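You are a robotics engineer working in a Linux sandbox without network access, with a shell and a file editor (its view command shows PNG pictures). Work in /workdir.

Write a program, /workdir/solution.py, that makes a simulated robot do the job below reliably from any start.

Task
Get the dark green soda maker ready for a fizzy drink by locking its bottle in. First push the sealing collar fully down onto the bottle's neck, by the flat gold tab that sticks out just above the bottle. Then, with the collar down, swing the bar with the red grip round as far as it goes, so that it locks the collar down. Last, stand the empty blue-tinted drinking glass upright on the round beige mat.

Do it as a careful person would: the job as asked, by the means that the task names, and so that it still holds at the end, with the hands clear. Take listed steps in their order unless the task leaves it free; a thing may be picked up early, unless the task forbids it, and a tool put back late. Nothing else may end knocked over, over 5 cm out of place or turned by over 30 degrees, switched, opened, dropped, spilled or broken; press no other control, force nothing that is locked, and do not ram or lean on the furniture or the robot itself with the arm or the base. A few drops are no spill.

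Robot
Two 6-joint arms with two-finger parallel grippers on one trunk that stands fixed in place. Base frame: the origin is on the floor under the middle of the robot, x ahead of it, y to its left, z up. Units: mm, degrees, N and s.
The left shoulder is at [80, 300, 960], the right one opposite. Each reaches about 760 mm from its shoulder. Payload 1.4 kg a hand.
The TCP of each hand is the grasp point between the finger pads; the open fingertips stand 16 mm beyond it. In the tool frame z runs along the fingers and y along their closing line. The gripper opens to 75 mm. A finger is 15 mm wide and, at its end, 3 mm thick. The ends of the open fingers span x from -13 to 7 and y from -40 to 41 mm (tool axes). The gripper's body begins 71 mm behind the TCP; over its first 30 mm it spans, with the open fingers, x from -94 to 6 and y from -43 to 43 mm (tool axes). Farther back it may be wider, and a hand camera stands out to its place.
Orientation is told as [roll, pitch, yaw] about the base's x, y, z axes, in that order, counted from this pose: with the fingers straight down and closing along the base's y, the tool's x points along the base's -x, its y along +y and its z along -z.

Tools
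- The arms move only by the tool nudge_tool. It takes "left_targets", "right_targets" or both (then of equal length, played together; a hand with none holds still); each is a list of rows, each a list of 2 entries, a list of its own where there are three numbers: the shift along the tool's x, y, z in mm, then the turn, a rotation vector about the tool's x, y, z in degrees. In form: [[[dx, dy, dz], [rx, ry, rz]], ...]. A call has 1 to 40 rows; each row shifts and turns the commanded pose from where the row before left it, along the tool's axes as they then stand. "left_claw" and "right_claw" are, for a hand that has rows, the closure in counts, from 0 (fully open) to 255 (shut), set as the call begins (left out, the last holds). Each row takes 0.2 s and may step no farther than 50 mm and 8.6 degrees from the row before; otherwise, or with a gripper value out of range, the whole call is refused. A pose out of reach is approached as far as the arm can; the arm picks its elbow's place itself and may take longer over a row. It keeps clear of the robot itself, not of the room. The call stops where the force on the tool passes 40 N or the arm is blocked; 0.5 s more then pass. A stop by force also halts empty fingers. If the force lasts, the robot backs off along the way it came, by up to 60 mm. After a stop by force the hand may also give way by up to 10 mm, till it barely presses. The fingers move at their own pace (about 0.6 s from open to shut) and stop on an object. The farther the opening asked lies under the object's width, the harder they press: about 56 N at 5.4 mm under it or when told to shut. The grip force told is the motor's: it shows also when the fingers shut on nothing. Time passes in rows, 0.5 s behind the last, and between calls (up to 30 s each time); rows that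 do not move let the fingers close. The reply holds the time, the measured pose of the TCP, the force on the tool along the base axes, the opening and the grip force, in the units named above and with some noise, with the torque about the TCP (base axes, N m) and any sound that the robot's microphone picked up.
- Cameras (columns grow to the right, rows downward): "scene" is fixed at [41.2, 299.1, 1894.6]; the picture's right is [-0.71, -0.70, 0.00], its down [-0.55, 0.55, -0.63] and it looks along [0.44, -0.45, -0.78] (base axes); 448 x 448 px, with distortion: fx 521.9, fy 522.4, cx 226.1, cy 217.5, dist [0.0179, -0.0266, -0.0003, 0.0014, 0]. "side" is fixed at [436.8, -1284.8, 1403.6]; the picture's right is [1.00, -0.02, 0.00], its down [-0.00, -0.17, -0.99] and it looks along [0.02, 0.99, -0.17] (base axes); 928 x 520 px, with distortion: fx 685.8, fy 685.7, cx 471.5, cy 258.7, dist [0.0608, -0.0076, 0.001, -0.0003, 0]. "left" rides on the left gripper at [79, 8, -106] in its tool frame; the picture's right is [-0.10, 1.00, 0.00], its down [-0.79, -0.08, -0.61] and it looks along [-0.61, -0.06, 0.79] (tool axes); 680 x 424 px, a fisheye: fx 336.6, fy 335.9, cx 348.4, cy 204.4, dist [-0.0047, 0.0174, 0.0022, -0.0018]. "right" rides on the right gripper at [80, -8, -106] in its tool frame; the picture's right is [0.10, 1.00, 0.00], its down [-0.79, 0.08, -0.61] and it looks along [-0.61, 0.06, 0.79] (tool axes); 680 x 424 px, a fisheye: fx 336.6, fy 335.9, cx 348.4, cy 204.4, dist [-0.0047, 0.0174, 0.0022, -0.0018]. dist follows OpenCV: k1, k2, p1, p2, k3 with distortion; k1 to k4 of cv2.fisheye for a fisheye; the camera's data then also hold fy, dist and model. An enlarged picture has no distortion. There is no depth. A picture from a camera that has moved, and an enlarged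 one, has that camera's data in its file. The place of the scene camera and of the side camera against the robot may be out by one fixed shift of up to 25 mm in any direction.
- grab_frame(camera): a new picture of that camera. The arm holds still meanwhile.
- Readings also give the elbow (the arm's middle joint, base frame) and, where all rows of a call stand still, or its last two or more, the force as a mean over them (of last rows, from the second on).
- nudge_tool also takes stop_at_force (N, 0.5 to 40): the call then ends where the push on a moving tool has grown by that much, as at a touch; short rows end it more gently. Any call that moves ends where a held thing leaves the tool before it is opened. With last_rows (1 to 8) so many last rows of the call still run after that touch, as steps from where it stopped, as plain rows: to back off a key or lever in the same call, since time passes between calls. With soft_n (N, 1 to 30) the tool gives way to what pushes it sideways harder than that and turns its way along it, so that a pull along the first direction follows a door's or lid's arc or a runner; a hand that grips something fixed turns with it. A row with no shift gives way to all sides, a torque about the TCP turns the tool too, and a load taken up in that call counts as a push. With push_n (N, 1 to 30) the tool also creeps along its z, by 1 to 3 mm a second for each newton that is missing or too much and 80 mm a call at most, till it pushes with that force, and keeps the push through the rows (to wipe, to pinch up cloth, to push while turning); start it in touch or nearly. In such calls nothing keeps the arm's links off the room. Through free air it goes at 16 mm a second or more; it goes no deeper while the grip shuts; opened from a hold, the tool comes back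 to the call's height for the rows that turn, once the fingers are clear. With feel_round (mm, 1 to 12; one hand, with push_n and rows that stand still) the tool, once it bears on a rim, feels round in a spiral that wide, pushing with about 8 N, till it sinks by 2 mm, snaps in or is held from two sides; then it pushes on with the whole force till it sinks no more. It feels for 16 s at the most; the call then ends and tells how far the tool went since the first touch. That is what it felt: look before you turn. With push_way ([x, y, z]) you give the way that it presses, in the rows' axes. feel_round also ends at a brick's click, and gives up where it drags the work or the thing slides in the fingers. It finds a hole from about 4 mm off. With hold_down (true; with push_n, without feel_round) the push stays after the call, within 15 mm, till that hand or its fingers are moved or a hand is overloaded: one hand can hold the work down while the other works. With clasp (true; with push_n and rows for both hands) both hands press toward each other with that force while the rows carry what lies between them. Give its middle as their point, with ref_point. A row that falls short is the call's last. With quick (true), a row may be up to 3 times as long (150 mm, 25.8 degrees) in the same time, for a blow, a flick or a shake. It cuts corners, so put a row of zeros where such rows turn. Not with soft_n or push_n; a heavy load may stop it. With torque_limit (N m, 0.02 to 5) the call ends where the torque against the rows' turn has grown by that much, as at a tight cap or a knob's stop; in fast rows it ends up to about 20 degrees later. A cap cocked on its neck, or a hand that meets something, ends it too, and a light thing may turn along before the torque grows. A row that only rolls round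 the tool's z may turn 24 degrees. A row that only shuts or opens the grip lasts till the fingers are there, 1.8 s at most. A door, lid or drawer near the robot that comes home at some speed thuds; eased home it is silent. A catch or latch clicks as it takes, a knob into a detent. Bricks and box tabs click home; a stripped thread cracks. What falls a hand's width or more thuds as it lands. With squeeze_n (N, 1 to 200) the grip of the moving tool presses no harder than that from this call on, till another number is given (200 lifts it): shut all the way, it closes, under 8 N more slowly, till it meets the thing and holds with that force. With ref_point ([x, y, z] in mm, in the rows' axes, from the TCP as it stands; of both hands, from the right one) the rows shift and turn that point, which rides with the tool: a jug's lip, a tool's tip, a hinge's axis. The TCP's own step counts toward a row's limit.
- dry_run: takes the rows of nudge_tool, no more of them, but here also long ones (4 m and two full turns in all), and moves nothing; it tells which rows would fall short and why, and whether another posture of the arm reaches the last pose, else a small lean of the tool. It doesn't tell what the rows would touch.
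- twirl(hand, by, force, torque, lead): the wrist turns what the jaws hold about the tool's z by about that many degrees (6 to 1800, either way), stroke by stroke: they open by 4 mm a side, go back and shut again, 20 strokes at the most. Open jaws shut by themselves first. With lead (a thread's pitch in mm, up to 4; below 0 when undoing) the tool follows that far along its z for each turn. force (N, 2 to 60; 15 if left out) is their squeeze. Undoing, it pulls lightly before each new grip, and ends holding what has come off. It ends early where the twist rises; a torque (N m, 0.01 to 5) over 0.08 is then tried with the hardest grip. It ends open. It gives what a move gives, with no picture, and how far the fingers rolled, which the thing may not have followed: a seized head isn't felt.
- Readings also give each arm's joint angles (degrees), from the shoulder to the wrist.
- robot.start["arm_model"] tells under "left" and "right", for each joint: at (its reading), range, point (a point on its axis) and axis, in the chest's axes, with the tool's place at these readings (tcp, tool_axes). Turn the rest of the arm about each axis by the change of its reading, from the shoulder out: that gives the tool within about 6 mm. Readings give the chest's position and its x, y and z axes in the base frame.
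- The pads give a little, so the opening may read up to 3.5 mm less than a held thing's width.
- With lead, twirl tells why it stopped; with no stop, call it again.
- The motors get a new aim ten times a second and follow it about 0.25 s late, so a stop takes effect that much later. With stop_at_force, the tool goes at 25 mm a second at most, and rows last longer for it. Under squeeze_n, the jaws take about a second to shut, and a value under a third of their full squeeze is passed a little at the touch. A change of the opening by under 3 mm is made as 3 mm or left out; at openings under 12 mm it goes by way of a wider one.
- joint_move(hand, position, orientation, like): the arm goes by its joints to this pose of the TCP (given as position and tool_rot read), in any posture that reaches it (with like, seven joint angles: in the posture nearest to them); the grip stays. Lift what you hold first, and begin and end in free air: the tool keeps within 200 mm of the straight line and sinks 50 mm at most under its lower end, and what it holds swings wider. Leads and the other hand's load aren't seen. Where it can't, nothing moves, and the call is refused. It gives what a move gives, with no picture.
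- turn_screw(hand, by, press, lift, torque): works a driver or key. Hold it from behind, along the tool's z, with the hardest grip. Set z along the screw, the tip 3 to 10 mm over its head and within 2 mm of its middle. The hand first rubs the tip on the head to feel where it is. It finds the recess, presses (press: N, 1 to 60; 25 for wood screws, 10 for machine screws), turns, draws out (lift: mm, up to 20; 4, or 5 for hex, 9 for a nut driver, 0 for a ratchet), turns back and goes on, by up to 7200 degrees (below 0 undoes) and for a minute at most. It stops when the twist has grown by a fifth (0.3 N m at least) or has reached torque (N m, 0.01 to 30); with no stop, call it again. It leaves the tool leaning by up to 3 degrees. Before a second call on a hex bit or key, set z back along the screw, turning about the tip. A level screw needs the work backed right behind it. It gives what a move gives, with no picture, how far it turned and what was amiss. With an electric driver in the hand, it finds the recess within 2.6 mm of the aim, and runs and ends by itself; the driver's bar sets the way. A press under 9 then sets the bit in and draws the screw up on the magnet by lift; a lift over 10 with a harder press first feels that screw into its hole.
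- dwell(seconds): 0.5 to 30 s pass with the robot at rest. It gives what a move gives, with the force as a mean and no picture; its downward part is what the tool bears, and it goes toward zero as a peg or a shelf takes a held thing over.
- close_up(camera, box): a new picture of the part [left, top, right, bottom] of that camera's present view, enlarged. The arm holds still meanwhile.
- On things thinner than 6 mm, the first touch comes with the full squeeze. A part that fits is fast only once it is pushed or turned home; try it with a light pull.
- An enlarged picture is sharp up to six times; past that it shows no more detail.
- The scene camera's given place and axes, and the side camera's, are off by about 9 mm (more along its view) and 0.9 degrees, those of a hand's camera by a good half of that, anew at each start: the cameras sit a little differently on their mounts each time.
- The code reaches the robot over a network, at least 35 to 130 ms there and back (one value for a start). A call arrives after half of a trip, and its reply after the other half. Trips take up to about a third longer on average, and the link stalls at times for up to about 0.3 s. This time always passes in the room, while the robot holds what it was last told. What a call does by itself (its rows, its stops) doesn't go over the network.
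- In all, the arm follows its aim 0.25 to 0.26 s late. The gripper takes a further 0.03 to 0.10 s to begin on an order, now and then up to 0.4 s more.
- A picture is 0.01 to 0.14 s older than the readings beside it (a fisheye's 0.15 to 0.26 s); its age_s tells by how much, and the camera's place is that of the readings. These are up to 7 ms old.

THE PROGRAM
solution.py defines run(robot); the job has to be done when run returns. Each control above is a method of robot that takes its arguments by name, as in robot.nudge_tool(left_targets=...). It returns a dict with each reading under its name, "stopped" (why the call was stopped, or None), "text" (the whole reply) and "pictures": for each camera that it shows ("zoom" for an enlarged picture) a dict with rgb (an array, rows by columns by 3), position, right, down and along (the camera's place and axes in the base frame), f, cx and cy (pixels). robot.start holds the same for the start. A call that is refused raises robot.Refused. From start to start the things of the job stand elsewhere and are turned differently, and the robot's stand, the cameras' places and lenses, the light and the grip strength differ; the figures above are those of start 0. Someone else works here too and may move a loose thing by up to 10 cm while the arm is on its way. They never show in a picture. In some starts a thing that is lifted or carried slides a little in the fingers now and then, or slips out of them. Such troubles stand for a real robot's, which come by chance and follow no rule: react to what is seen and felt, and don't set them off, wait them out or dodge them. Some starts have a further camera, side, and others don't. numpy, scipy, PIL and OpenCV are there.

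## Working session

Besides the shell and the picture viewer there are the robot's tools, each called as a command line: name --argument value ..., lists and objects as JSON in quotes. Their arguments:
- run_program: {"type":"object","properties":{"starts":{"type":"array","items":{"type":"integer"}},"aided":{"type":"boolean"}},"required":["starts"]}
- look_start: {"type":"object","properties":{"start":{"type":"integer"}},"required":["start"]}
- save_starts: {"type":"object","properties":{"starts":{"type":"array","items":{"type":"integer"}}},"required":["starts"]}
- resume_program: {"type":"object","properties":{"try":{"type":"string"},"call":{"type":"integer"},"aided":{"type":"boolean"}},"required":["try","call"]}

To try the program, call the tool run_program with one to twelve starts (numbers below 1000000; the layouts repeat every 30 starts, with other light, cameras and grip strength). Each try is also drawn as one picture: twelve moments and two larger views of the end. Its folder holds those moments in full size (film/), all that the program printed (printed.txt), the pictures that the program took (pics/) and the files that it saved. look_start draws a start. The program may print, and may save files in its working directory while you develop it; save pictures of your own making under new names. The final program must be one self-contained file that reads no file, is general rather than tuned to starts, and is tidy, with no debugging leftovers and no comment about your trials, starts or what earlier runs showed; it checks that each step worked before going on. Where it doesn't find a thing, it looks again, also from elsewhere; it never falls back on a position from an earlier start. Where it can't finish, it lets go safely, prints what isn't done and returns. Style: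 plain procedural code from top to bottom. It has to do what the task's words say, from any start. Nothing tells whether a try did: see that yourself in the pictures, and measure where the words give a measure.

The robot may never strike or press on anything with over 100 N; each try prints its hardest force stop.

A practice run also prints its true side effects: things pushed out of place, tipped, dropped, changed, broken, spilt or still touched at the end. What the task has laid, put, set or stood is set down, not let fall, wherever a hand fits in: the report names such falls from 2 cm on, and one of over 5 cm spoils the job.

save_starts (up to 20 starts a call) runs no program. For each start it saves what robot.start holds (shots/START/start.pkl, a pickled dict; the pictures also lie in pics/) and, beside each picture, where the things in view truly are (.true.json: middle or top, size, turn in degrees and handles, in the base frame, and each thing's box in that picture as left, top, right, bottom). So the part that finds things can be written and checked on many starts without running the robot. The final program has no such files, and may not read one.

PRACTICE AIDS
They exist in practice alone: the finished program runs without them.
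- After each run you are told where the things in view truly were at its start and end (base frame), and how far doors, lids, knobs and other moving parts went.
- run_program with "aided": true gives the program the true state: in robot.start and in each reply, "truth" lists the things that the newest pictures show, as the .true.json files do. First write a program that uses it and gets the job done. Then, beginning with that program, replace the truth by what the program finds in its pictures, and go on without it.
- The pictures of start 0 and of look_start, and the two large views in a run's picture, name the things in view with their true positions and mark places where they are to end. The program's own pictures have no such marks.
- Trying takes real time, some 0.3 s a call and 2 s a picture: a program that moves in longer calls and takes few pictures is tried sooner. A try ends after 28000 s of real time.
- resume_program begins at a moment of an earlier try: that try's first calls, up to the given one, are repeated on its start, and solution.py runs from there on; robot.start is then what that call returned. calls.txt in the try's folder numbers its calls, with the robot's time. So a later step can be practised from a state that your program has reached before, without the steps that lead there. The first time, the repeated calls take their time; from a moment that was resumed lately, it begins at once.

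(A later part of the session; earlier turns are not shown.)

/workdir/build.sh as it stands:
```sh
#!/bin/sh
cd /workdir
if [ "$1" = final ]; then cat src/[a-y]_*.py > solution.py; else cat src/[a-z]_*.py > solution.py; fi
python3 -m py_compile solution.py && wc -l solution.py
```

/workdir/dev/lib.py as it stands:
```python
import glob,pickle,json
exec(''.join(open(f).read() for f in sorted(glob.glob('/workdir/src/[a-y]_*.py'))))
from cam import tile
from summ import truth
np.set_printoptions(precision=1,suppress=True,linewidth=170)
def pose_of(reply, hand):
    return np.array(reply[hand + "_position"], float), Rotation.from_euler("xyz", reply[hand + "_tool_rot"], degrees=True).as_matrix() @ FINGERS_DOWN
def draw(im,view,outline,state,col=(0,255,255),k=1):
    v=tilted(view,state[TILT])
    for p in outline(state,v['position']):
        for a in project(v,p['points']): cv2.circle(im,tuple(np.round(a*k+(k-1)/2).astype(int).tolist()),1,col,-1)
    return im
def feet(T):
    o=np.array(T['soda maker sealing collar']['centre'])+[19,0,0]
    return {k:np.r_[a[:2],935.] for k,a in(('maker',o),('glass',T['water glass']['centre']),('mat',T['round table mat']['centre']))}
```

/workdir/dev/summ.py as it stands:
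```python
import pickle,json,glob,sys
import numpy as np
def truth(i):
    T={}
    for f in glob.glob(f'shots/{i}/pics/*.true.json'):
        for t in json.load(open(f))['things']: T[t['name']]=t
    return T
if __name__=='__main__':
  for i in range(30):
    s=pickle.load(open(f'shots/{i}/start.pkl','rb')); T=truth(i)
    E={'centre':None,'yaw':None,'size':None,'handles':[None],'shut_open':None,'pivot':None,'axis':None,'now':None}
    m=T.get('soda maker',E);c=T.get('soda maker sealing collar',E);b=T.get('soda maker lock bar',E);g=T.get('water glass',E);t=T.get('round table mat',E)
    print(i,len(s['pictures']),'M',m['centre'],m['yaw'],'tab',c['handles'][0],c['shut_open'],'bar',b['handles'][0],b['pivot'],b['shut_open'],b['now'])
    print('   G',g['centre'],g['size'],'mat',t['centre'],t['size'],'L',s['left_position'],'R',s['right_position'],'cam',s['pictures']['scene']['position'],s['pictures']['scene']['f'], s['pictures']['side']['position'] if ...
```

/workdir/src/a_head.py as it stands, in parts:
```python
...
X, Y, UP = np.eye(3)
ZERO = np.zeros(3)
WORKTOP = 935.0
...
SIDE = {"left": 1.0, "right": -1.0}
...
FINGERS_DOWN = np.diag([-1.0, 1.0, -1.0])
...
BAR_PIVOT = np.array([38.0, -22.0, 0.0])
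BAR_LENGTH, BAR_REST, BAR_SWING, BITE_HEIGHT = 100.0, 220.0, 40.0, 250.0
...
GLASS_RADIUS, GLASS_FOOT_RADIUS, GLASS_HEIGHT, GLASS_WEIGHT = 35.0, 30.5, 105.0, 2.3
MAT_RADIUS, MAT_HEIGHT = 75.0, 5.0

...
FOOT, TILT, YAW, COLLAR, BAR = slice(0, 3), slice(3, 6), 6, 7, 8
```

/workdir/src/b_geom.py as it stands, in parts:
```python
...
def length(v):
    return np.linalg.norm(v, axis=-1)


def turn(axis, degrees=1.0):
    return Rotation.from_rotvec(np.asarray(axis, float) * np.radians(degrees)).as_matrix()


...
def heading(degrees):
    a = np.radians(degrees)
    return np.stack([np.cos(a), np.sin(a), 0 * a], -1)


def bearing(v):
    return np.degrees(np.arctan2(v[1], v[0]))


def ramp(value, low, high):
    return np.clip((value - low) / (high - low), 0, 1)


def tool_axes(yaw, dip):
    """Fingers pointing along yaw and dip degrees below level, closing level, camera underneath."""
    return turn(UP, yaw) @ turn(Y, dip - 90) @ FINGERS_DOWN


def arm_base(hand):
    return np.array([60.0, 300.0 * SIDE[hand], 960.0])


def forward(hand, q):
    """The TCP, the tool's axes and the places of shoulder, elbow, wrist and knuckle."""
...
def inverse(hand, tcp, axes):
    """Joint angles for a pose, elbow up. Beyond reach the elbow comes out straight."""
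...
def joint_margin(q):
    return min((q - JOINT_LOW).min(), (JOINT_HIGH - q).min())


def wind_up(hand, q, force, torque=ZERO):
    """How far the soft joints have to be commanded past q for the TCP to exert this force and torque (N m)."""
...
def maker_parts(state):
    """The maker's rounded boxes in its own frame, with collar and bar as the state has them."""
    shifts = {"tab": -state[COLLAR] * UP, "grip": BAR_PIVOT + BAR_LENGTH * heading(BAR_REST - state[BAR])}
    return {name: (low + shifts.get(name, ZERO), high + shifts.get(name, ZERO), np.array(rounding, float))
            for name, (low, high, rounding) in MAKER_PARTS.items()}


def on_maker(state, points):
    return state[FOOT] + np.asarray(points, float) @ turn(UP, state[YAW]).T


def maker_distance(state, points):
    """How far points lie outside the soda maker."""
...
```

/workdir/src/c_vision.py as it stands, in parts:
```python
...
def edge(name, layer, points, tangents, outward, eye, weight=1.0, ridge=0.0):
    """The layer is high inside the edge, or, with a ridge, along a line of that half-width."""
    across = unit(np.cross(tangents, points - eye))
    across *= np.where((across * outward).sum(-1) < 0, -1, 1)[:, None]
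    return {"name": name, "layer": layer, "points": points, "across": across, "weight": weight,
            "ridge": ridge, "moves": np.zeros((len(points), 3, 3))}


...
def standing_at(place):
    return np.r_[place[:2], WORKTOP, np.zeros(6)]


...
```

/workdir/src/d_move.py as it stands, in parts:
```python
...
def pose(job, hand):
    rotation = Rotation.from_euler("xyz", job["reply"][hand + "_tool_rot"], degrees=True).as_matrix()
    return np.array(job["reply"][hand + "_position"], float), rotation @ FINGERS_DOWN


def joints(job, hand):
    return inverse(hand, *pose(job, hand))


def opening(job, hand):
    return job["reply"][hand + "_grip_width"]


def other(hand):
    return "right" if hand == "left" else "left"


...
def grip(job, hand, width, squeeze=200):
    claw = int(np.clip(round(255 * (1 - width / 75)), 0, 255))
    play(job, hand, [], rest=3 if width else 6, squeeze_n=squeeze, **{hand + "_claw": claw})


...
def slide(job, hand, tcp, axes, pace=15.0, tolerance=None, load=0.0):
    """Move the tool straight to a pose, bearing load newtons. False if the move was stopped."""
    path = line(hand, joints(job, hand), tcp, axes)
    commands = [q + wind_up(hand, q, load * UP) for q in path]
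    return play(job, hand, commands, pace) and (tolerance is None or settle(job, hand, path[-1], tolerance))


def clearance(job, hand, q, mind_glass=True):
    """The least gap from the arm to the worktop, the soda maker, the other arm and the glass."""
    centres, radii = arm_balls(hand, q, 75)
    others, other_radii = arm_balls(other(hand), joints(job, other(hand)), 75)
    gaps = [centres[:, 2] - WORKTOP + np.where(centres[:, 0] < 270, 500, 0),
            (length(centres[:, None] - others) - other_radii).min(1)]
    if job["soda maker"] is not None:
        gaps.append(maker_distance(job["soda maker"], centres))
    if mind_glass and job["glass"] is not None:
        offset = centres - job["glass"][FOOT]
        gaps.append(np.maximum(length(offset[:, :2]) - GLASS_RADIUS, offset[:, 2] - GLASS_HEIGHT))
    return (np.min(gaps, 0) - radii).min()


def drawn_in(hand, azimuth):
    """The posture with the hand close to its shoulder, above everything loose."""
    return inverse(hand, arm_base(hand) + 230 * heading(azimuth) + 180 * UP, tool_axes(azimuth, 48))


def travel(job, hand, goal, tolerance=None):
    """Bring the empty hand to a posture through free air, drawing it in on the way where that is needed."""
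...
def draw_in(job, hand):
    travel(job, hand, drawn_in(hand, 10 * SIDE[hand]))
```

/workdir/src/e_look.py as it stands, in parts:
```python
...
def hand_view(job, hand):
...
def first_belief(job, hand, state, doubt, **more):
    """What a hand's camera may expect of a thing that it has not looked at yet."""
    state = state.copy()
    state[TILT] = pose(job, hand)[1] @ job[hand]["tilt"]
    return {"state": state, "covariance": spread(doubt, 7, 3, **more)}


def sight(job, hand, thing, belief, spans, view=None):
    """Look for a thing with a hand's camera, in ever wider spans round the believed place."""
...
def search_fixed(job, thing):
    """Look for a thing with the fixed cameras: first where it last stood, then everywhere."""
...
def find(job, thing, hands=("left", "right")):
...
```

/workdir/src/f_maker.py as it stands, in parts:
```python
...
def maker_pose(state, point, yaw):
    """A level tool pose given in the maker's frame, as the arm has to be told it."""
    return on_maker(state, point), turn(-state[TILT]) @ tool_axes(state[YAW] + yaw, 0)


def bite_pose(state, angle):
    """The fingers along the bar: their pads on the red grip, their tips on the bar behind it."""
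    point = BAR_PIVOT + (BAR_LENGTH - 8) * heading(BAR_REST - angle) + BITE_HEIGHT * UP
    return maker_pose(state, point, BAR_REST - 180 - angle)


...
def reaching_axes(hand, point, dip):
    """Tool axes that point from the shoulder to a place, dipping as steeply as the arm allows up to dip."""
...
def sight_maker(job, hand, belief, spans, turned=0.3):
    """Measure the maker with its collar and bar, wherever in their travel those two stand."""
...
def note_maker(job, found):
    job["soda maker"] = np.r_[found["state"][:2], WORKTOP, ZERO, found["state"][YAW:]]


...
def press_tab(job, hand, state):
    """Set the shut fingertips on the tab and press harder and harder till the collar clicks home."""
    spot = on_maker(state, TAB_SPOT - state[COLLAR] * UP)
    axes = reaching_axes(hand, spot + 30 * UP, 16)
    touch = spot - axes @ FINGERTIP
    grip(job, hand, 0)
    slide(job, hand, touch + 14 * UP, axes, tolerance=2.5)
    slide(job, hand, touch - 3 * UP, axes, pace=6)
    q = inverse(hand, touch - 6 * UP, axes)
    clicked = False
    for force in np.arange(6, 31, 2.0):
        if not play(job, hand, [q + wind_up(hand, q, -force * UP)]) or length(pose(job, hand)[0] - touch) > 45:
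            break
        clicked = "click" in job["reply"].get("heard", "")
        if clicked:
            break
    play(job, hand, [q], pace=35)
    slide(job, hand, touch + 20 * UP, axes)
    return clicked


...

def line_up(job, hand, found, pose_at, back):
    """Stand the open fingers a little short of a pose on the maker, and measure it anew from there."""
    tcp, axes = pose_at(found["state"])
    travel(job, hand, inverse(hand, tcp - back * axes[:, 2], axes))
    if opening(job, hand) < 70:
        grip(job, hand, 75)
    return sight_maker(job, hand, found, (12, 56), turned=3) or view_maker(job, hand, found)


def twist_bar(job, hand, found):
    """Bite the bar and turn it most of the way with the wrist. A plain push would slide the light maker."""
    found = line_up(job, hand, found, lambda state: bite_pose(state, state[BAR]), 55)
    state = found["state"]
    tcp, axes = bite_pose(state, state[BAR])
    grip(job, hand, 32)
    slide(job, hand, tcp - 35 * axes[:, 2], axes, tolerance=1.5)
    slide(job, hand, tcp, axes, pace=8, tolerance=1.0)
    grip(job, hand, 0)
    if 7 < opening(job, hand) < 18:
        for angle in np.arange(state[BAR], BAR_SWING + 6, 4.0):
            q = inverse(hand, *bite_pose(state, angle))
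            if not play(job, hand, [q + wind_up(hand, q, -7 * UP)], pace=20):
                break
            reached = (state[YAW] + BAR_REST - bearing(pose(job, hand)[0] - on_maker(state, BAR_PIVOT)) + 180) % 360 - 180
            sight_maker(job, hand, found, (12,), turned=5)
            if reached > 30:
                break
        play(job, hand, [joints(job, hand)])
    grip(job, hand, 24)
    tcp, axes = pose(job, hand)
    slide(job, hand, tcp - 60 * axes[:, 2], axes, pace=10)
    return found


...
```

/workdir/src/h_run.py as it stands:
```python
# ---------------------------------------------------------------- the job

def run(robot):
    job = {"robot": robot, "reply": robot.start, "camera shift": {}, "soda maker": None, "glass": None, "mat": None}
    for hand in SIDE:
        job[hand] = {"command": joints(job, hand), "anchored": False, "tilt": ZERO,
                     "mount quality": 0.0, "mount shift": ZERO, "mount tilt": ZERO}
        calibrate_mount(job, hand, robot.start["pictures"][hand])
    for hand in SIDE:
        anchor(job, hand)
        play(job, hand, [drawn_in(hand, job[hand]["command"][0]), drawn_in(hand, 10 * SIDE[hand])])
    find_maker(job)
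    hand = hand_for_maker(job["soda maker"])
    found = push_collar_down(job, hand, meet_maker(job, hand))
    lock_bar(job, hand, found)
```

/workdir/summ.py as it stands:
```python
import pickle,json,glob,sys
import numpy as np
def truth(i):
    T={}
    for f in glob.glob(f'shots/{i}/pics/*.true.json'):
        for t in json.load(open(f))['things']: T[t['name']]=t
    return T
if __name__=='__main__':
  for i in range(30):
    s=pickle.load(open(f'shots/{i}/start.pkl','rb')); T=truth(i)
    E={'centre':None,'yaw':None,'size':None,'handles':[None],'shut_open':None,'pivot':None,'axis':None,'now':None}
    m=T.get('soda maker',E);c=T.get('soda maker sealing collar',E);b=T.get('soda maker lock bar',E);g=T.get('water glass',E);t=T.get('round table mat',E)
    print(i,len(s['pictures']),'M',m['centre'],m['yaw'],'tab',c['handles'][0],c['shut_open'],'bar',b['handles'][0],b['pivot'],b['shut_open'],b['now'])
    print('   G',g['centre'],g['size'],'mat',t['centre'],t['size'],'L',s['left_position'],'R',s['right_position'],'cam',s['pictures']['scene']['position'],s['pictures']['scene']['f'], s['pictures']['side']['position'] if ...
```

```bash
cd /workdir && cat > dev/lg.py <<'E'
import sys,re,glob
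# compact log: lg.py run from_regex [to_regex]
for r in sorted(glob.glob('runs/'+sys.argv[1]+'/log.txt')):
    on=False; print('==',r)
    for l in open(r):
        if re.search(sys.argv[2],l): on=True
        if on and len(sys.argv)>3 and re.search(sys.argv[3],l): break
        if not on or ('locate' in l and 'maker' in l): continue
        l=re.sub(r'dq \[[^\]]*\] ','',l); l=re.sub(r'\s+',' ',l).replace('[ ','[').replace('. ',' ').replace(' col 8.0','')
        l=re.sub(r'^ mv ([\d.]+) \S*?(\w+(/\w+)?) ',r'\1 \2 ',l); l=re.sub(r'^FIT (\d+) \S+',r'FIT\1',l); l=re.sub(r' button.*','',l)
        print(l[:200])
E
python3 dev/lg.py 012_start8 twist_bar | head -60
```

```text
== runs/012_start8/log.txt
42.6 line_up/travel r [510.6 -71.1 1181.9] F [0 1 2] w 75.2 bar 0.0 piv [618.0, 28.0] yaw 0.0 
FIT7 maker [588.9 47.9 922.4 -0.6 -3.4 -0.7 0 6.5 -0.2] q 0.84 head 79/100 tab 94/100 grip 75/100 foot 0/0 
44.4 twist_bar/grip r [511.3 -70.5 1181 ] F [-1 0 1] w 32.0 bar 0.0 piv [618.0, 28.0] yaw 0.0 
45.6 twist_bar/slide r [528 -59.3 1169.5] F [-3 -2 -2] w 32.0 bar 0.0 piv [618.0, 28.0] yaw 0.0 
46.7 slide/settle r [531.1 -56.8 1175.1] F [-5 -2 -2] w 32.0 bar 0.0 piv [618.0, 28.0] yaw 0.0 
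48.5 twist_bar/slide r [554.6 -34.1 1173.8] F [-4 -2 -1] w 32.0 bar 0.0 piv [618.0, 28.0] yaw 0.0 
49.5 slide/settle r [556.2 -33.2 1172.2] F [-3 -2 -2] w 32.0 bar 0.0 piv [618.0, 28.0] yaw 0.0 
51.6 twist_bar/grip r [555.5 -32.2 1172.1] F [-3 -2 0] w 12.4 bar 0.1 piv [618.0, 28.0] yaw 0.0 
53.4 lock_bar/twist_bar r [555.8 -32 1169.3] F [-2 -2 5] w 12.4 bar 0.1 piv [618.0, 28.0] yaw 0.0 
FIT8 maker [587.7 49.4 919.3 0.3 -3.5 -0.7 -0.5 4.9 7.5] q 0.85 head 54/72 tab 94/100 grip 0/0 foot 0/0 
55.1 lock_bar/twist_bar r [553.9 -29.4 1169.2] F [3 -2 7] w 12.4 bar 1.8 piv [618.0, 28.0] yaw 0.0 
FIT9 maker [587.8 50.1 919.5 0.3 -3.6 -0.7 -0.6 5.2 5 ] q 0.81 head 62/72 tab 91/100 grip 0/25 foot 0/0 
56.7 lock_bar/twist_bar r [550.4 -24 1169 ] F [3 0 8] w 12.4 bar 6.0 piv [618.0, 28.0] yaw 0.0 
FIT10 maker [588.2 50 920.7 0.5 -3.6 -0.7 -0.4 5.8 15 ] q 0.92 head 62/74 tab 96/100 grip 0/0 foot 0/0 
58.5 lock_bar/twist_bar r [546.9 -18.2 1168.9] F [1 -2 6] w 12.4 bar 10.2 piv [618.0, 28.0] yaw 0.0 
FIT11 maker [588.7 50.4 920.3 0.2 -3.5 -0.7 -0.5 5.7 15 ] q 0.90 head 64/70 tab 96/100 grip 0/12 foot 0/0 
60.2 lock_bar/twist_bar r [544.3 -12.8 1169.2] F [2 0 6] w 12.4 bar 14.0 piv [618.0, 28.0] yaw 0.0 
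FIT12 maker [588.7 50.5 920.3 0.3 -3.1 -0.7 -0.3 5.4 15 ] q 0.86 head 61/67 tab 90/100 grip 0/12 foot 0/0 
61.9 lock_bar/twist_bar r [542 -6.9 1169.6] F [3 -2 6] w 12.4 bar 18.0 piv [618.0, 28.0] yaw 0.0 
FIT13 maker [589.3 50.4 920.6 0 -3.1 -0.7 -0.4 5.7 17.5] q 0.86 head 56/59 tab 96/100 grip 0/12 foot 0/0 
63.6 lock_bar/twist_bar r [540.1 -0.9 1169.9] F [0 -2 4] w 12.4 bar 22.1 piv [618.0, 28.0] yaw 0.0 
FIT14 maker [589 49.7 920.9 -0 -3 -0.7 -0.2 6.3 20 ] q 0.76 head 45/51 tab 90/100 grip 0/12 foot 0/0 
65.3 lock_bar/twist_bar r [538.5 5.5 1170.4] F [0 -2 4] w 12.4 bar 26.2 piv [618.0, 28.0] yaw 0.0 
FIT15 maker [590.9 51.9 922.1 0.3 -2.6 -0.8 1.4 5.7 27.6] q 0.72 head 35/50 tab 93/100 grip 0/16 foot 0/0 
66.9 lock_bar/twist_bar r [537.5 12.2 1170.8] F [-1 -2 4] w 12.4 bar 30.3 piv [618.0, 28.0] yaw 0.0 
68.6 lock_bar/twist_bar r [538.1 11.1 1172.9] F [2 2 2] w 12.4 bar 30.4 piv [618.0, 28.0] yaw 0.0 
69.8 twist_bar/grip r [538.3 9.2 1173.1] F [3 2 2] w 24.4 bar 30.4 piv [618.0, 28.0] yaw 0.0 
72.2 twist_bar/slide r [481.6 0.8 1172.5] F [2 3 2] w 24.4 bar 30.4 piv [618.0, 28.0] yaw 0.0 
73.9 line_up/travel r [462.2 30.2 1176 ] F [-3 -3 -2] w 24.4 bar 30.4 piv [618.0, 28.0] yaw 0.0 
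76.4 line_up/grip r [462.5 29.8 1176 ] F [-1 -1 -1] w 75.2 bar 30.4 piv [618.0, 28.0] yaw 0.0 
82.8 view_maker/travel r [479.8 13.4 1211.8] F [0 1 1] w 75.2 bar 30.4 piv [618.0, 28.0] yaw 0.0 
FIT18 maker [589.2 46.9 924.7 -0.6 -3.2 0 -0 7 30.3] q 0.96 head 86/91 tab 96/100 grip 95/95
87.2 squeeze_bar_home/slide r [480.5 30.6 1179.4] F [-2 -3 0] w 75.2 bar 30.4 piv [618.0, 28.0] yaw 0.0 
88.2 slide/settle r [481.2 33.7 1179.6] F [0 -1 0] w 75.2 bar 30.4 piv [618.0, 28.0] yaw 0.0 
89.3 slide/settle r [481.5 33.9 1179.7] F [1 0 2] w 75.2 bar 30.4 piv [618.0, 28.0] yaw 0.0 
90.3 slide/settle r [481.1 32.6 1175.3] F [-1 -2 -1] w 75.2 bar 30.4 piv [618.0, 28.0] yaw 0.0 
92.3 squeeze_bar_home/slide r [520.2 33.2 1178.2] F [-4 -3 -3] w 75.2 bar 30.4 piv [618.0, 28.0] yaw 0.0 
93.4 slide/settle r [522.6 32.9 1175.2] F [-4 -4 -3] w 75.2 bar 30.4 piv [618.0, 28.0] yaw 0.0 
96.1 ock_bar/squeeze_bar_home r [522 43.4 1175.6] F [-1 -2 1] w 45.6 bar 40.0 piv [618.0, 28.0] yaw 0.0 ['heard: click', 'stopped in row 8 (right hand): the held thing left the tool; the commanded pos
97.5 squeeze_bar_home/grip r [522 43.4 1175.5] F [0 0 0] w 74.8 bar 40.0 piv [618.0, 28.0] yaw 0.0 
99.6 squeeze_bar_home/slide r [465.2 45.4 1173 ] F [4 4 3] w 74.8 bar 40.0 piv [618.0, 28.0] yaw 0.0 
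101.5 line_up/travel r [464.1 35.7 1173.2] F [2 5 2] w 74.8 bar 40.0 piv [618.0, 28.0] yaw 0.0 
FIT19 maker [593.4 47.6 927 -0.4 -2.6 -0.1 0 7.4 39.8] q 0.81 head 75/100 tab 93/100 grip 75/100 foot 0/0 
108.3 draw_in/travel r [286.3 -340.1 1140.2] F [-1 0 -4] w 74.8 bar 40.0 piv [618.0, 28.0] 
```

```bash
cd /workdir && python3 - <<'E'
s=open('src/f_maker.py').read()
s=s[:s.index('def twist_bar')]+'''def twist_bar(job, hand, found, depth, weight):
    """Bite the bar and turn it most of the way with the wrist, bearing down on it meanwhile.

    A plain push on the grip would slide the free-standing maker round instead.
    """
    found = line_up(job, hand, found, *bite_pose(found["state"], found["state"][BAR]))
    state = found["state"]
    tcp, axes = bite_pose(state, state[BAR], depth)
    grip(job, hand, 32)
    slide(job, hand, tcp - 35 * axes[:, 2], axes, tolerance=1.5)
    slide(job, hand, tcp, axes, pace=8, tolerance=1.0)
    grip(job, hand, 0)
    if 7 < opening(job, hand) < 18:
        for angle in np.arange(state[BAR], BAR_SWING + 2, 5.4):
            q = inverse(hand, *bite_pose(state, angle, depth))
            if not play(job, hand, [q + wind_up(hand, q, -weight * UP)], pace=20):
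                break
            arm = (on_maker(state, BAR_PIVOT) - pose(job, hand)[0]) @ turn(UP, state[YAW])
            reached = BAR_REST - 180 - bearing(arm)
            found = dict(found, state=np.r_[found["state"][:BAR], reached])
            seen = reached < 29 and sight_maker(job, hand, found, (12,), turned=4)
            if seen:
                found = dict(seen, state=np.r_[seen["state"][:BAR], reached + seen["state"][YAW] - state[YAW]])
            if not seen or abs(seen["state"][YAW] - state[YAW]) > 4:
                break
        play(job, hand, [joints(job, hand)])
    grip(job, hand, 24)
    back_out(job, hand, 60)
    return found


def clamp_pose(state, aside):
    """The fingers either side of the tab and the bar's end."""
    return maker_pose(state, [-66, aside, BITE_HEIGHT], 0)


def squeeze_bar_home(job, hand, state):
    """Shut the fingers on the bar's end and the tab's far edge. True if that brought the bar to its stop."""
    parts = maker_parts(state)
    tcp, axes = clamp_pose(state, (parts["grip"][0][1] + parts["tab"][1][1]) / 2)
    slide(job, hand, tcp - 42 * axes[:, 2], axes, tolerance=1.5)
    slide(job, hand, tcp, axes, pace=8, tolerance=1.5)
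    play(job, hand, [inverse(hand, *clamp_pose(state, -3))], pace=4, rest=5, squeeze_n=25, **{hand + "_claw": 255})
    clicked = heard_click(job)
    grip(job, hand, 0, squeeze=30)
    home = clicked or heard_click(job) or 42 < opening(job, hand) < 47
    grip(job, hand, 75)
    back_out(job, hand, 60)
    return home


def lock_bar(job, hand, found):
    first_yaw = found["state"][YAW]
    for depth, weight in ((8, 7), (5, 12), (3, 16), (6, 16), (3, 16), (6, 16)):
        home = False
        if found["state"][BAR] > 26.5:
            home = squeeze_bar_home(job, hand, found["state"])
        elif abs(found["state"][YAW] - first_yaw) < 15:
            found = twist_bar(job, hand, found, depth, weight)
        else:
            break
        found = line_up(job, hand, found, *clamp_pose(found["state"], -14))
        note_maker(job, found)
        if home and found["state"][BAR] > BAR_SWING - 3:
            draw_in(job, hand)
            return
    raise RuntimeError("the bar does not go round to its stop")


'''
s=s.replace('''def line_up(job, hand, found, pose_at, back):''','''def line_up(job, hand, found, tcp, axes):''').replace('''    tcp, axes = pose_at(found["state"])
    travel(job, hand, inverse(hand, tcp - back * axes[:, 2], axes))''','''    travel(job, hand, inverse(hand, tcp - 58 * axes[:, 2], axes))''')
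s=s.replace('def bite_pose(state, angle):','def bite_pose(state, angle, depth=8.0):').replace('(BAR_LENGTH - 8)','(BAR_LENGTH - depth)')
s=s.replace('''clicked = "click" in job["reply"].get("heard", "")''','clicked = heard_click(job)')
open('src/f_maker.py','w').write(s)
s=open('src/d_move.py').read()
s=s.replace('''def other(hand):''','''def heard_click(job):
    return "click" in str(job["reply"].get("heard"))


def other(hand):''')
s=s.replace('''def clearance(job''','''def back_out(job, hand, distance):
    tcp, axes = pose(job, hand)
    slide(job, hand, tcp - distance * axes[:, 2], axes, pace=10)


def clearance(job''')
open('src/d_move.py','w').write(s)
s=open('src/h_run.py').read()
open('src/h_run.py','w').write(s+'    stand_glass_on_mat(job)\n')
E
cat > src/g_glass.py <<'E'
# ---------------------------------------------------------------- the glass

def hold_height(dip):
    """How far up the glass is gripped: high enough for the camera under the hand to clear the worktop."""
    return np.clip(97 * np.cos(np.radians(dip)) - 108 * np.sin(np.radians(dip)) + 25, 68, 93)


def hold_pose(hand, foot, dip, skew):
    """The tool round a glass with this foot, its fingers turned by skew from the line out of the shoulder."""
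    yaw = bearing(foot - arm_base(hand)) + skew
    short = 10 * ramp(dip, 14, 8)
    return foot + hold_height(dip) * UP - short * heading(yaw), tool_axes(yaw, dip)


def best_skew(job, hand, foot, dip):
    """The least skew at which the hand gets to a glass at this place with room to spare, or None."""
    for skew in (0, 12, -12, 25, -25, 40, -40):
        tcp, axes = hold_pose(hand, foot, dip, skew)
        postures = [inverse(hand, tcp + shift, axes) for shift in (ZERO, LIFT * UP, -70 * axes[:, 2])]
        if all(joint_margin(q) > min(dip - 5, 12) and clearance(job, hand, q, False) > min(dip - 2, 20) for q in postures):
            return skew
    return None


def plan_leg(job):
    """Hand, dip and skew to take the glass with, and where to hand it on if that hand can't reach the mat."""
    glass, mat = job["glass"][FOOT], job["mat"][FOOT]
    hands = sorted(SIDE, key=lambda hand: length(glass - arm_base(hand)))
    for dip in (35, 30, 25, 20):
        for hand in hands:
            skew = best_skew(job, hand, glass, dip)
            if skew is not None and best_skew(job, hand, mat, dip) is not None:
                return hand, dip, skew
    for dip in (35, 30, 25, 20, 16, 13, 10, 8, 6):
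        for hand in hands:
            skew = best_skew(job, hand, glass, dip)
            if skew is not None:
                return hand, dip, skew
    if length((glass - arm_base(hands[0]))[:2]) > 735:
        return hands[0], 6, 0
    raise RuntimeError("no hand can get at the glass")


def relay_spot(job, hand, dip):
    """A free place before the soda maker where the other hand can take the glass over."""
    for spot in on_maker(job["soda maker"], [[x, y, 0] for x in (-165, -205) for y in (0, 50, -50, 100, -100, -160)]):
        if (length(spot - job["mat"][FOOT]) > MAT_RADIUS + GLASS_RADIUS + 15
                and best_skew(job, hand, spot, dip) is not None
                and joint_margin(inverse(other(hand), *hold_pose(other(hand), spot, 20, 0))) > 12):
            return spot
    return None


def sight_glass(job, hand):
    """Measure the glass with this hand's camera from above and before it."""
    foot = job["glass"][FOOT]
    for back, up in ((130, 160), (190, 200)):
        tcp = foot - back * heading(bearing(foot - arm_base(hand))) + up * UP
        travel(job, hand, inverse(hand, tcp, reaching_axes(hand, tcp, 50)))
        if opening(job, hand) < 70:
            grip(job, hand, 75)
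        found = sight(job, hand, "glass", first_belief(job, hand, job["glass"], 15), (30, 120))
        if found:
            job["glass"] = standing_at(found["state"])
            return found
    return None


def holding(job, hand):
    return 55 < opening(job, hand) < 74.5


def take_glass(job, hand, dip, skew, found):
    """Slide the open fingers round the glass and shut them. False if it is not where it was seen."""
    for back in (75, 48):
        tcp, axes = hold_pose(hand, found["state"][FOOT], dip, skew)
        tcp = tcp - back * heading(bearing(axes[:, 2])) + 0.3 * back * UP
        if back == 75:
            travel(job, hand, inverse(hand, tcp, axes))
        else:
            slide(job, hand, tcp, axes, pace=10, tolerance=2)
        found = sight(job, hand, "glass", found, (15,))
        if found is None:
            back_out(job, hand, 40)
            return False
        job["glass"] = standing_at(found["state"])
    tcp, axes = hold_pose(hand, found["state"][FOOT], dip, skew)
    slide(job, hand, tcp - 42 * axes[:, 2], axes, pace=10, tolerance=1.5)
    slide(job, hand, tcp, axes, pace=6, tolerance=3)
    grip(job, hand, 0, squeeze=25)
    if not holding(job, hand):
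        let_go(job, hand)
        return False
    return True


def let_go(job, hand):
    play(job, hand, [joints(job, hand)])
    grip(job, hand, 75)
    back_out(job, hand, 85)


def carry_path(job, hand, places, dip, skews):
    """Postures that carry the glass through these places, and the least gap to anything on the way."""
    feet = np.vstack([np.linspace(a, b, int(length(b - a) / 20) + 2)[1:] for a, b in zip(places, places[1:])])
    path = [inverse(hand, *hold_pose(hand, foot, dip, skew)) for foot, skew in zip(feet, np.linspace(*skews, len(feet)))]
    gaps = [maker_distance(job["soda maker"], feet + height * UP).min() - GLASS_RADIUS for height in (-LIFT, 50)]
    gaps += [clearance(job, hand, q, False) - 100 * (joint_margin(q) < 0) for q in path]
    return path, min(gaps)


def carry(job, hand, start, goal, dip, skews):
    """Carry the lifted glass to above a place, round the front of the maker. False if that ended early."""
    best = None
    for corners in ([], [(-135, 110)], [(-135, -110)], [(-135, 110), (-135, -110)], [(-170, 135), (-170, -135)]):
        lane = [on_maker(job["soda maker"], [x, y, goal[2] - WORKTOP]) for x, y in corners]
        lane.sort(key=lambda place: length(place - start))
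        path, gap = carry_path(job, hand, [start] + lane + [goal], dip, skews)
        if best is None or gap > best[1] + 3:
            best = (path, gap)
        if gap > 30:
            break
    return play(job, hand, [q + wind_up(hand, q, GLASS_WEIGHT * UP) for q in best[0]], pace=25) and holding(job, hand)


def borne_load(job, hand):
    """The weight on the hand, told from how far the wrist sags under its command."""
    q = joints(job, hand)
    return (job[hand]["command"] - q)[3] / wind_up(hand, q, UP)[3]


def set_down(job, hand, tcp, axes):
    """Lower the glass till it stands, and let it go."""
    slide(job, hand, tcp, axes, pace=5, load=GLASS_WEIGHT)
    for lower in (0, 8, 16, 24):
        slide(job, hand, tcp - lower * UP, axes, pace=6)
        if borne_load(job, hand) < 0.4 * GLASS_WEIGHT:
            break
    let_go(job, hand)


def move_glass(job, hand, dip, skew):
    """Bring the gripped glass to the mat, or else to where the other hand can take it over."""
    tcp, axes = pose(job, hand)
    level = (tcp[2] - hold_height(dip) - WORKTOP) * UP
    here = job["glass"][FOOT]
    going = slide(job, hand, tcp + LIFT * UP, axes, pace=8, tolerance=3, load=GLASS_WEIGHT)
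    for _ in range(3):
        goal = job["mat"][FOOT]
        if best_skew(job, hand, goal, dip) is None:
            goal = relay_spot(job, hand, dip)
        if not going or goal is None or length(goal - here) < 12:
            break
        skews = (skew, best_skew(job, hand, goal, dip))
        going = carry(job, hand, here + level + LIFT * UP, goal + level + LIFT * UP, dip, skews)
        here, skew = goal, skews[1]
        hand_view(job, hand)
        seen = search_fixed(job, "mat") if going else None
        if seen is not None:
            job["mat"] = seen
    over, axes = pose(job, hand)
    job["glass"] = standing_at(over)
    if holding(job, hand):
        set_down(job, hand, np.r_[over[:2], tcp[2] + MAT_HEIGHT], tool_axes(bearing(axes[:, 2]), dip))
    else:
        let_go(job, hand)


def stand_glass_on_mat(job):
    for _ in range(8):
        find(job, "mat", ("right", "left"))
        find(job, "glass")
        if length(job["glass"][FOOT] - job["mat"][FOOT]) < 25:
            return
        hand = plan_leg(job)[0]
        found = sight_glass(job, hand)
        if found:
            taker, dip, skew = plan_leg(job)
            if taker == hand and take_glass(job, hand, dip, skew, found):
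                move_glass(job, hand, dip, skew)
        draw_in(job, hand)
    raise RuntimeError("the glass could not be brought to the mat")


E
sed -i 's/^MAT_RADIUS, MAT_HEIGHT = 75.0, 5.0/MAT_RADIUS, MAT_HEIGHT = 75.0, 5.0\nLIFT = 28.0/' src/a_head.py; ./build.sh
cat > dev/t10.py <<'E'
import sys,time; sys.path.insert(0,'/workdir/dev')
from lib import *
def play(job,hand,path,**k): job['n']=len(path); return False
for i in range(30):
    F=feet(truth(i)); t=time.time()
    job={'soda maker':standing_at(F['maker'])+[0,0,0,0,0,0,0,8,40],'glass':standing_at(F['glass']),'mat':standing_at(F['mat']),'reply':{}}
    for h in SIDE:
        p,R,_=forward(h,drawn_in(h,10*SIDE[h])); job['reply'][h+'_position']=p; job['reply'][h+'_tool_rot']=Rotation.from_matrix(R@FINGERS_DOWN).as_euler('xyz',degrees=True)
    o=[]
    for leg in range(2):
        h,dip,skew=plan_leg(job); goal=job['mat'][FOOT]
        if best_skew(job,h,goal,dip) is None: goal=relay_spot(job,h,dip)
        if goal is None: o.append((h,dip,skew,'NONE')); break
        s2=best_skew(job,h,goal,dip); gaps=[]; cp=carry_path
        def carry_path(*a):
            r=cp(*a); gaps.append(round(r[1])); return r
        carry(job,h,job['glass'][FOOT]+LIFT*UP,goal+LIFT*UP,dip,(skew,s2)); carry_path=cp
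        o.append((h,dip,skew,s2,gaps)); job['glass']=standing_at(goal)
        if length(goal-job['mat'][FOOT])<1: break
        o.append((goal-F['maker'])[:2].tolist())
    print(i,*o,'%.1f'%(time.time()-t))
E
python3 dev/t10.py
```

```text
1134 solution.pyTraceback (most recent call last):
  File "/workdir/dev/t10.py", line 17, in <module>
    carry(job,h,job['glass'][FOOT]+LIFT*UP,goal+LIFT*UP,dip,(skew,s2)); carry_path=cp
    ~~~~~^^^^^^^^^^^^^^^^^^^^^^^^^^^^^^^^^^^^^^^^^^^^^^^^^^^^^^^^^^^^^
  File "<string>", line 1016, in carry
  File "<string>", line 465, in play
KeyError: 'left'
```

```bash
cd /workdir && sed -i "s/^from lib import \*/exec(open('dev\/lib.py').read())/" dev/t10.py && python3 dev/t10.py
```

```text
0 ('left', 35, 0, 0, [-12, 32]) 0.0
1 ('left', 35, 0, 0, [19, 39]) [-165.0, 0.0] ('right', 25, 0, 0, [-18, -35, 34]) 0.1
2 ('left', 35, 0, 0, [31]) 0.0
3 ('left', 20, 0, 0, [-65, 27, -47, 27, 45]) 0.1
4 ('left', 20, 0, 12, [-44, -35, -35, 26, 27]) 0.1
5 ('left', 35, 0, 0, [41]) 0.0
6 ('left', 35, 0, 0, [-23, 31]) [-165.0, 0.0] ('right', 35, 0, 0, [-10, -35, 39]) 0.1
7 ('left', 16, 0, 0, [-8, 38]) [-165.0, 0.0] ('right', 35, 0, 0, [47]) 0.1
8 ('left', 35, 0, 0, [-21, 42]) 0.0
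9 ('left', 30, 0, 0, [-24, -20, 27, 40]) 0.1
10 ('left', 35, 0, 0, [2, 38]) 0.0
11 ('left', 35, 0, 0, [-58, 3, -35, 33]) 0.1
12 ('left', 35, 0, 0, [27, 28, 40]) 0.0
13 ('left', 35, 0, 0, [-69, -8, -38, 20, 28]) 0.1
14 ('left', 35, 0, 0, [0, 36]) 0.0
15 ('left', 35, 0, 0, [2, 35]) 0.0
16 ('left', 35, 0, 0, [-6, 43]) 0.0
17 ('left', 35, 0, 0, [27, 27, 41]) 0.1
18 ('right', 35, 0, 0, [-28, 17, -12, 40]) 0.1
19 ('left', 35, 0, 0, [-26, 28, -36, 28, 46]) [-165.0, 0.0] ('right', 35, 0, 0, [-10, -35, 40]) 0.2
20 ('left', 20, 0, 0, [-42, -34, -6, 39]) 0.1
21 ('left', 20, 0, 0, [-66, 30, -41, 30, 49]) 0.1
22 ('right', 35, 0, 0, [-32, -31, 41]) 0.1
23 ('left', 35, 0, 0, [3, 7, 38]) 0.0
24 ('left', 35, 0, 0, [-5, 15, 14, 40]) 0.1
25 ('left', 6, 0, 0, [-20, 35]) [-165.0, 0.0] ('right', 35, 0, 0, [50]) 0.1
26 ('left', 35, 0, 0, [-33, 26, -19, 40]) 0.1
27 ('left', 35, 0, 0, [-15, 33]) [-165.0, 0.0] ('right', 35, 0, 0, [-17, -35, 33]) 0.1
28 ('left', 30, 0, 0, [-48, -29, -44, 26, 33]) 0.1
29 ('left', 30, 0, 0, [-35, 32]) 0.1
```

run_program --starts '[0,3,25]' --aided true

```text
start 0: the program ran to its end; ended at 143 s after 113 calls; force stops 0; side effects: none; picture: runs/013_start0/film.png
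truly, at the start (base frame, mm): soda maker sealing collar middle [611.0, 100.0, 1187.0], slid to 0.3 (shut 0.0, open 8.0); soda maker lock bar middle [624.0, 41.0, 1194.0], turned to 0.0 degrees (shut 0.0, open 40.0); water glass middle [557.0, 224.0, 988.0], turned 16.0 degrees; round table mat middle [507.0, -129.0, 937.0], turned 95.0 degrees; back ring switch middle [472.0, 335.0, 944.0], turned to -8.0 degrees (shut -8.0, open 8.0); back ring plus button middle [473.0, 367.0, 941.0], slid to -0.0 (shut 0.0, open 2.0); back ring minus button middle [473.0, 427.0, 941.0], slid to -0.0 (shut 0.0, open 2.0); front ring plus button middle [473.0, 517.0, 941.0], slid to -0.0 (shut 0.0, open 2.0); front ring minus button middle [473.0, 577.0, 941.0], slid to -0.0 (shut 0.0, open 2.0); front ring switch middle [472.0, 609.0, 944.0], turned to -8.0 degrees (shut -8.0, open 8.0); soda bottle middle [630.0, 100.0, 1062.0], turned -90.0 degrees; cutlery drawer middle [533.0, 440.0, 756.0], slid to 0.0 (shut 0.0, open 377.0); soda maker middle [673.0, 100.0, 1092.0], turned -90.0 degrees; soda maker gas button middle [640.0, 100.0, 1253.0], slid to -0.0 (shut 0.0, open 2.0)
truly, at the end (base frame, mm): soda maker sealing collar middle [611.0, 101.0, 1179.0], slid to 8.0 (shut 0.0, open 8.0); soda maker lock bar middle [610.0, 79.0, 1194.0], turned to 40.0 degrees (shut 0.0, open 40.0); water glass middle [498.0, -147.0, 992.0], turned -20.0 degrees; round table mat middle [507.0, -129.0, 937.0], turned 95.0 degrees; back ring switch middle [472.0, 335.0, 944.0], turned to -8.0 degrees (shut -8.0, open 8.0); back ring plus button middle [473.0, 367.0, 941.0], slid to -0.0 (shut 0.0, open 2.0); back ring minus button middle [473.0, 427.0, 941.0], slid to -0.0 (shut 0.0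, open 2.0); front ring plus button middle [473.0, 517.0, 941.0], slid to -0.0 (shut 0.0, open 2.0); coffee capsule lid middle [709.0, -250.0, 1161.0], turned to -0.0 degrees (shut 0.0, open 92.0); soda bottle middle [630.0, 101.0, 1062.0], turned -90.0 degrees; soda maker gas button middle [640.0, 101.0, 1254.0], slid to -0.0 (shut 0.0, open 2.0)
truly, parts that move: soda maker sealing collar slides from 0 (shut) to 8 (open) mm: 0.3 at the start, 0.3 to 8 on the way, 8 at the end; soda maker lock bar turns from 0 (shut) to 40 (open) degrees: 0 at the start, 0 to 40 on the way, 40 at the end; back ring switch turns from -8 (shut) to 8 (open) degrees: -8 at the start, -8 to -8 on the way, -8 at the end; back ring plus button slides from 0 (shut) to 2 (open) mm: -0 at the start, -0 to -0 on the way, -0 at the end; back ring minus button slides from 0 (shut) to 2 (open) mm: -0 at the start, -0 to -0 on the way, -0 at the end; front ring plus button slides from 0 (shut) to 2 (open) mm: -0 at the start, -0 to -0 on the way, -0 at the end; front ring minus button slides from 0 (shut) to 2 (open) mm: -0 at the start, -0 to -0 on the way, -0 at the end; front ring switch turns from -8 (shut) to 8 (open) degrees: -8 at the start, -8 to -8 on the way, -8 at the end

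start 3: the program ran to its end; ended at 172 s after 151 calls; force stops 0; side effects: none; picture: runs/013_start3/film.png
truly, at the start (base frame, mm): soda maker sealing collar middle [611.0, 0.0, 1187.0], slid to 0.3 (shut 0.0, open 8.0); soda maker lock bar middle [624.0, -59.0, 1194.0], turned to 0.0 degrees (shut 0.0, open 40.0); water glass middle [726.0, 151.0, 988.0], turned 8.0 degrees; round table mat middle [513.0, -230.0, 937.0], turned 28.0 degrees; back ring minus button middle [473.0, 327.0, 941.0], slid to -0.0 (shut 0.0, open 2.0); back ring plus button middle [473.0, 267.0, 941.0], slid to -0.0 (shut 0.0, open 2.0); back ring switch middle [472.0, 235.0, 944.0], turned to -8.0 degrees (shut -8.0, open 8.0); front ring plus button middle [473.0, 417.0, 941.0], slid to -0.0 (shut 0.0, open 2.0); front ring minus button middle [473.0, 477.0, 941.0], slid to -0.0 (shut 0.0, open 2.0); front ring switch middle [472.0, 509.0, 944.0], turned to -8.0 degrees (shut -8.0, open 8.0); cutlery drawer middle [533.0, 340.0, 756.0], slid to 0.0 (shut 0.0, open 377.0); soda bottle middle [630.0, 0.0, 1062.0], turned -90.0 degrees
truly, at the end (base frame, mm): soda maker sealing collar middle [611.0, 0.0, 1179.0], slid to 8.0 (shut 0.0, open 8.0); soda maker lock bar middle [610.0, -22.0, 1194.0], turned to 40.0 degrees (shut 0.0, open 40.0); water glass middle [524.0, -243.0, 992.0], turned -46.0 degrees; round table mat middle [513.0, -230.0, 937.0], turned 28.0 degrees; back ring switch middle [472.0, 235.0, 944.0], turned to -8.0 degrees (shut -8.0, open 8.0); back ring plus button middle [473.0, 267.0, 941.0], slid to -0.0 (shut 0.0, open 2.0); back ring minus button middle [473.0, 327.0, 941.0], slid to -0.0 (shut 0.0, open 2.0); front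 ring plus button middle [473.0, 417.0, 941.0], slid to -0.0 (shut 0.0, open 2.0); front ring minus button middle [473.0, 477.0, 941.0], slid to -0.0 (shut 0.0, open 2.0); front ring switch middle [472.0, 509.0, 944.0], turned to -8.0 degrees (shut -8.0, open 8.0); coffee capsule lid middle [709.0, -350.0, 1161.0], turned to -0.0 degrees (shut 0.0, open 92.0)
truly, parts that move: soda maker sealing collar slides from 0 (shut) to 8 (open) mm: 0.3 at the start, 0.3 to 8 on the way, 8 at the end; soda maker lock bar turns from 0 (shut) to 40 (open) degrees: 0 at the start, 0 to 40 on the way, 40 at the end; back ring minus button slides from 0 (shut) to 2 (open) mm: -0 at the start, -0 to -0 on the way, -0 at the end; back ring plus button slides from 0 (shut) to 2 (open) mm: -0 at the start, -0 to -0 on the way, -0 at the end; back ring switch turns from -8 (shut) to 8 (open) degrees: -8 at the start, -8 to -8 on the way, -8 at the end; front ring plus button slides from 0 (shut) to 2 (open) mm: -0 at the start, -0 to -0 on the way, -0 at the end; front ring minus button slides from 0 (shut) to 2 (open) mm: -0 at the start, -0 to -0 on the way, -0 at the end; front ring switch turns from -8 (shut) to 8 (open) degrees: -8 at the start, -8 to -8 on the way, -8 at the end

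start 25: the program ran to its end; ended at 249 s after 199 calls; force stops 0; side effects: none; picture: runs/013_start25/film.png
truly, at the start (base frame, mm): soda maker sealing collar middle [661.0, -150.0, 1187.0], slid to 0.3 (shut 0.0, open 8.0); soda maker lock bar middle [674.0, -209.0, 1194.0], turned to 0.0 degrees (shut 0.0, open 40.0); water glass middle [766.0, 27.0, 988.0], turned 34.0 degrees; round table mat middle [575.0, -357.0, 937.0], turned -59.0 degrees; front ring plus button middle [523.0, 267.0, 941.0], slid to -0.0 (shut 0.0, open 2.0); back ring minus button middle [523.0, 177.0, 941.0], slid to -0.0 (shut 0.0, open 2.0); front ring minus button middle [523.0, 327.0, 941.0], slid to -0.0 (shut 0.0, open 2.0); front ring switch middle [522.0, 359.0, 944.0], turned to -8.0 degrees (shut -8.0, open 8.0); back ring plus button middle [523.0, 117.0, 941.0], slid to -0.0 (shut 0.0, open 2.0); back ring switch middle [522.0, 85.0, 944.0], turned to -8.0 degrees (shut -8.0, open 8.0); cutlery drawer middle [583.0, 190.0, 756.0], slid to 0.0 (shut 0.0, open 377.0); soda bottle middle [680.0, -150.0, 1062.0], turned -90.0 degrees; pan cupboard door middle [438.0, -330.0, 493.0], turned to 0.0 degrees (shut 0.0, open 90.0); tea towel drawer middle [599.0, 190.0, 560.0], slid to 0.0 (shut 0.0, open 377.0)
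truly, at the end (base frame, mm): soda maker sealing collar middle [703.0, -107.0, 1179.0], slid to 8.0 (shut 0.0, open 8.0); soda maker lock bar middle [697.0, -128.0, 1194.0], turned to 40.0 degrees (shut 0.0, open 40.0); water glass middle [766.0, 27.0, 988.0], turned 34.0 degrees; round table mat middle [575.0, -357.0, 937.0], turned -59.0 degrees; front ring plus button middle [523.0, 267.0, 941.0], slid to -0.0 (shut 0.0, open 2.0); front ring minus button middle [523.0, 327.0, 941.0], slid to -0.0 (shut 0.0, open 2.0); back ring minus button middle [523.0, 177.0, 941.0], slid to -0.0 (shut 0.0, open 2.0); front ring switch middle [522.0, 359.0, 944.0], turned to -8.0 degrees (shut -8.0, open 8.0); back ring plus button middle [523.0, 117.0, 941.0], slid to -0.0 (shut 0.0, open 2.0); back ring switch middle [522.0, 85.0, 944.0], turned to -8.0 degrees (shut -8.0, open 8.0)
truly, parts that move: soda maker sealing collar slides from 0 (shut) to 8 (open) mm: 0.3 at the start, 0.3 to 8 on the way, 8 at the end; soda maker lock bar turns from 0 (shut) to 40 (open) degrees: 0 at the start, 0 to 40 on the way, 40 at the end; front ring plus button slides from 0 (shut) to 2 (open) mm: -0 at the start, -0 to -0 on the way, -0 at the end; back ring minus button slides from 0 (shut) to 2 (open) mm: -0 at the start, -0 to -0 on the way, -0 at the end; front ring minus button slides from 0 (shut) to 2 (open) mm: -0 at the start, -0 to -0 on the way, -0 at the end; front ring switch turns from -8 (shut) to 8 (open) degrees: -8 at the start, -8 to -8 on the way, -8 at the end; back ring plus button slides from 0 (shut) to 2 (open) mm: -0 at the start, -0 to -0 on the way, -0 at the end; back ring switch turns from -8 (shut) to 8 (open) degrees: -8 at the start, -8 to -8 on the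 way, -8 at the end
Traceback (most recent call last):
  File "solution.py", line 1131, in run
    try: _run(robot)
         ~~~~^^^^^^^
  File "solution.py", line 1093, in run
    stand_glass_on_mat(job)
    ~~~~~~~~~~~~~~~~~~^^^^^
  File "solution.py", line 1075, in stand_glass_on_mat
    raise RuntimeError("the glass could not be brought to the mat")
RuntimeError: the glass could not be brought to the mat
```

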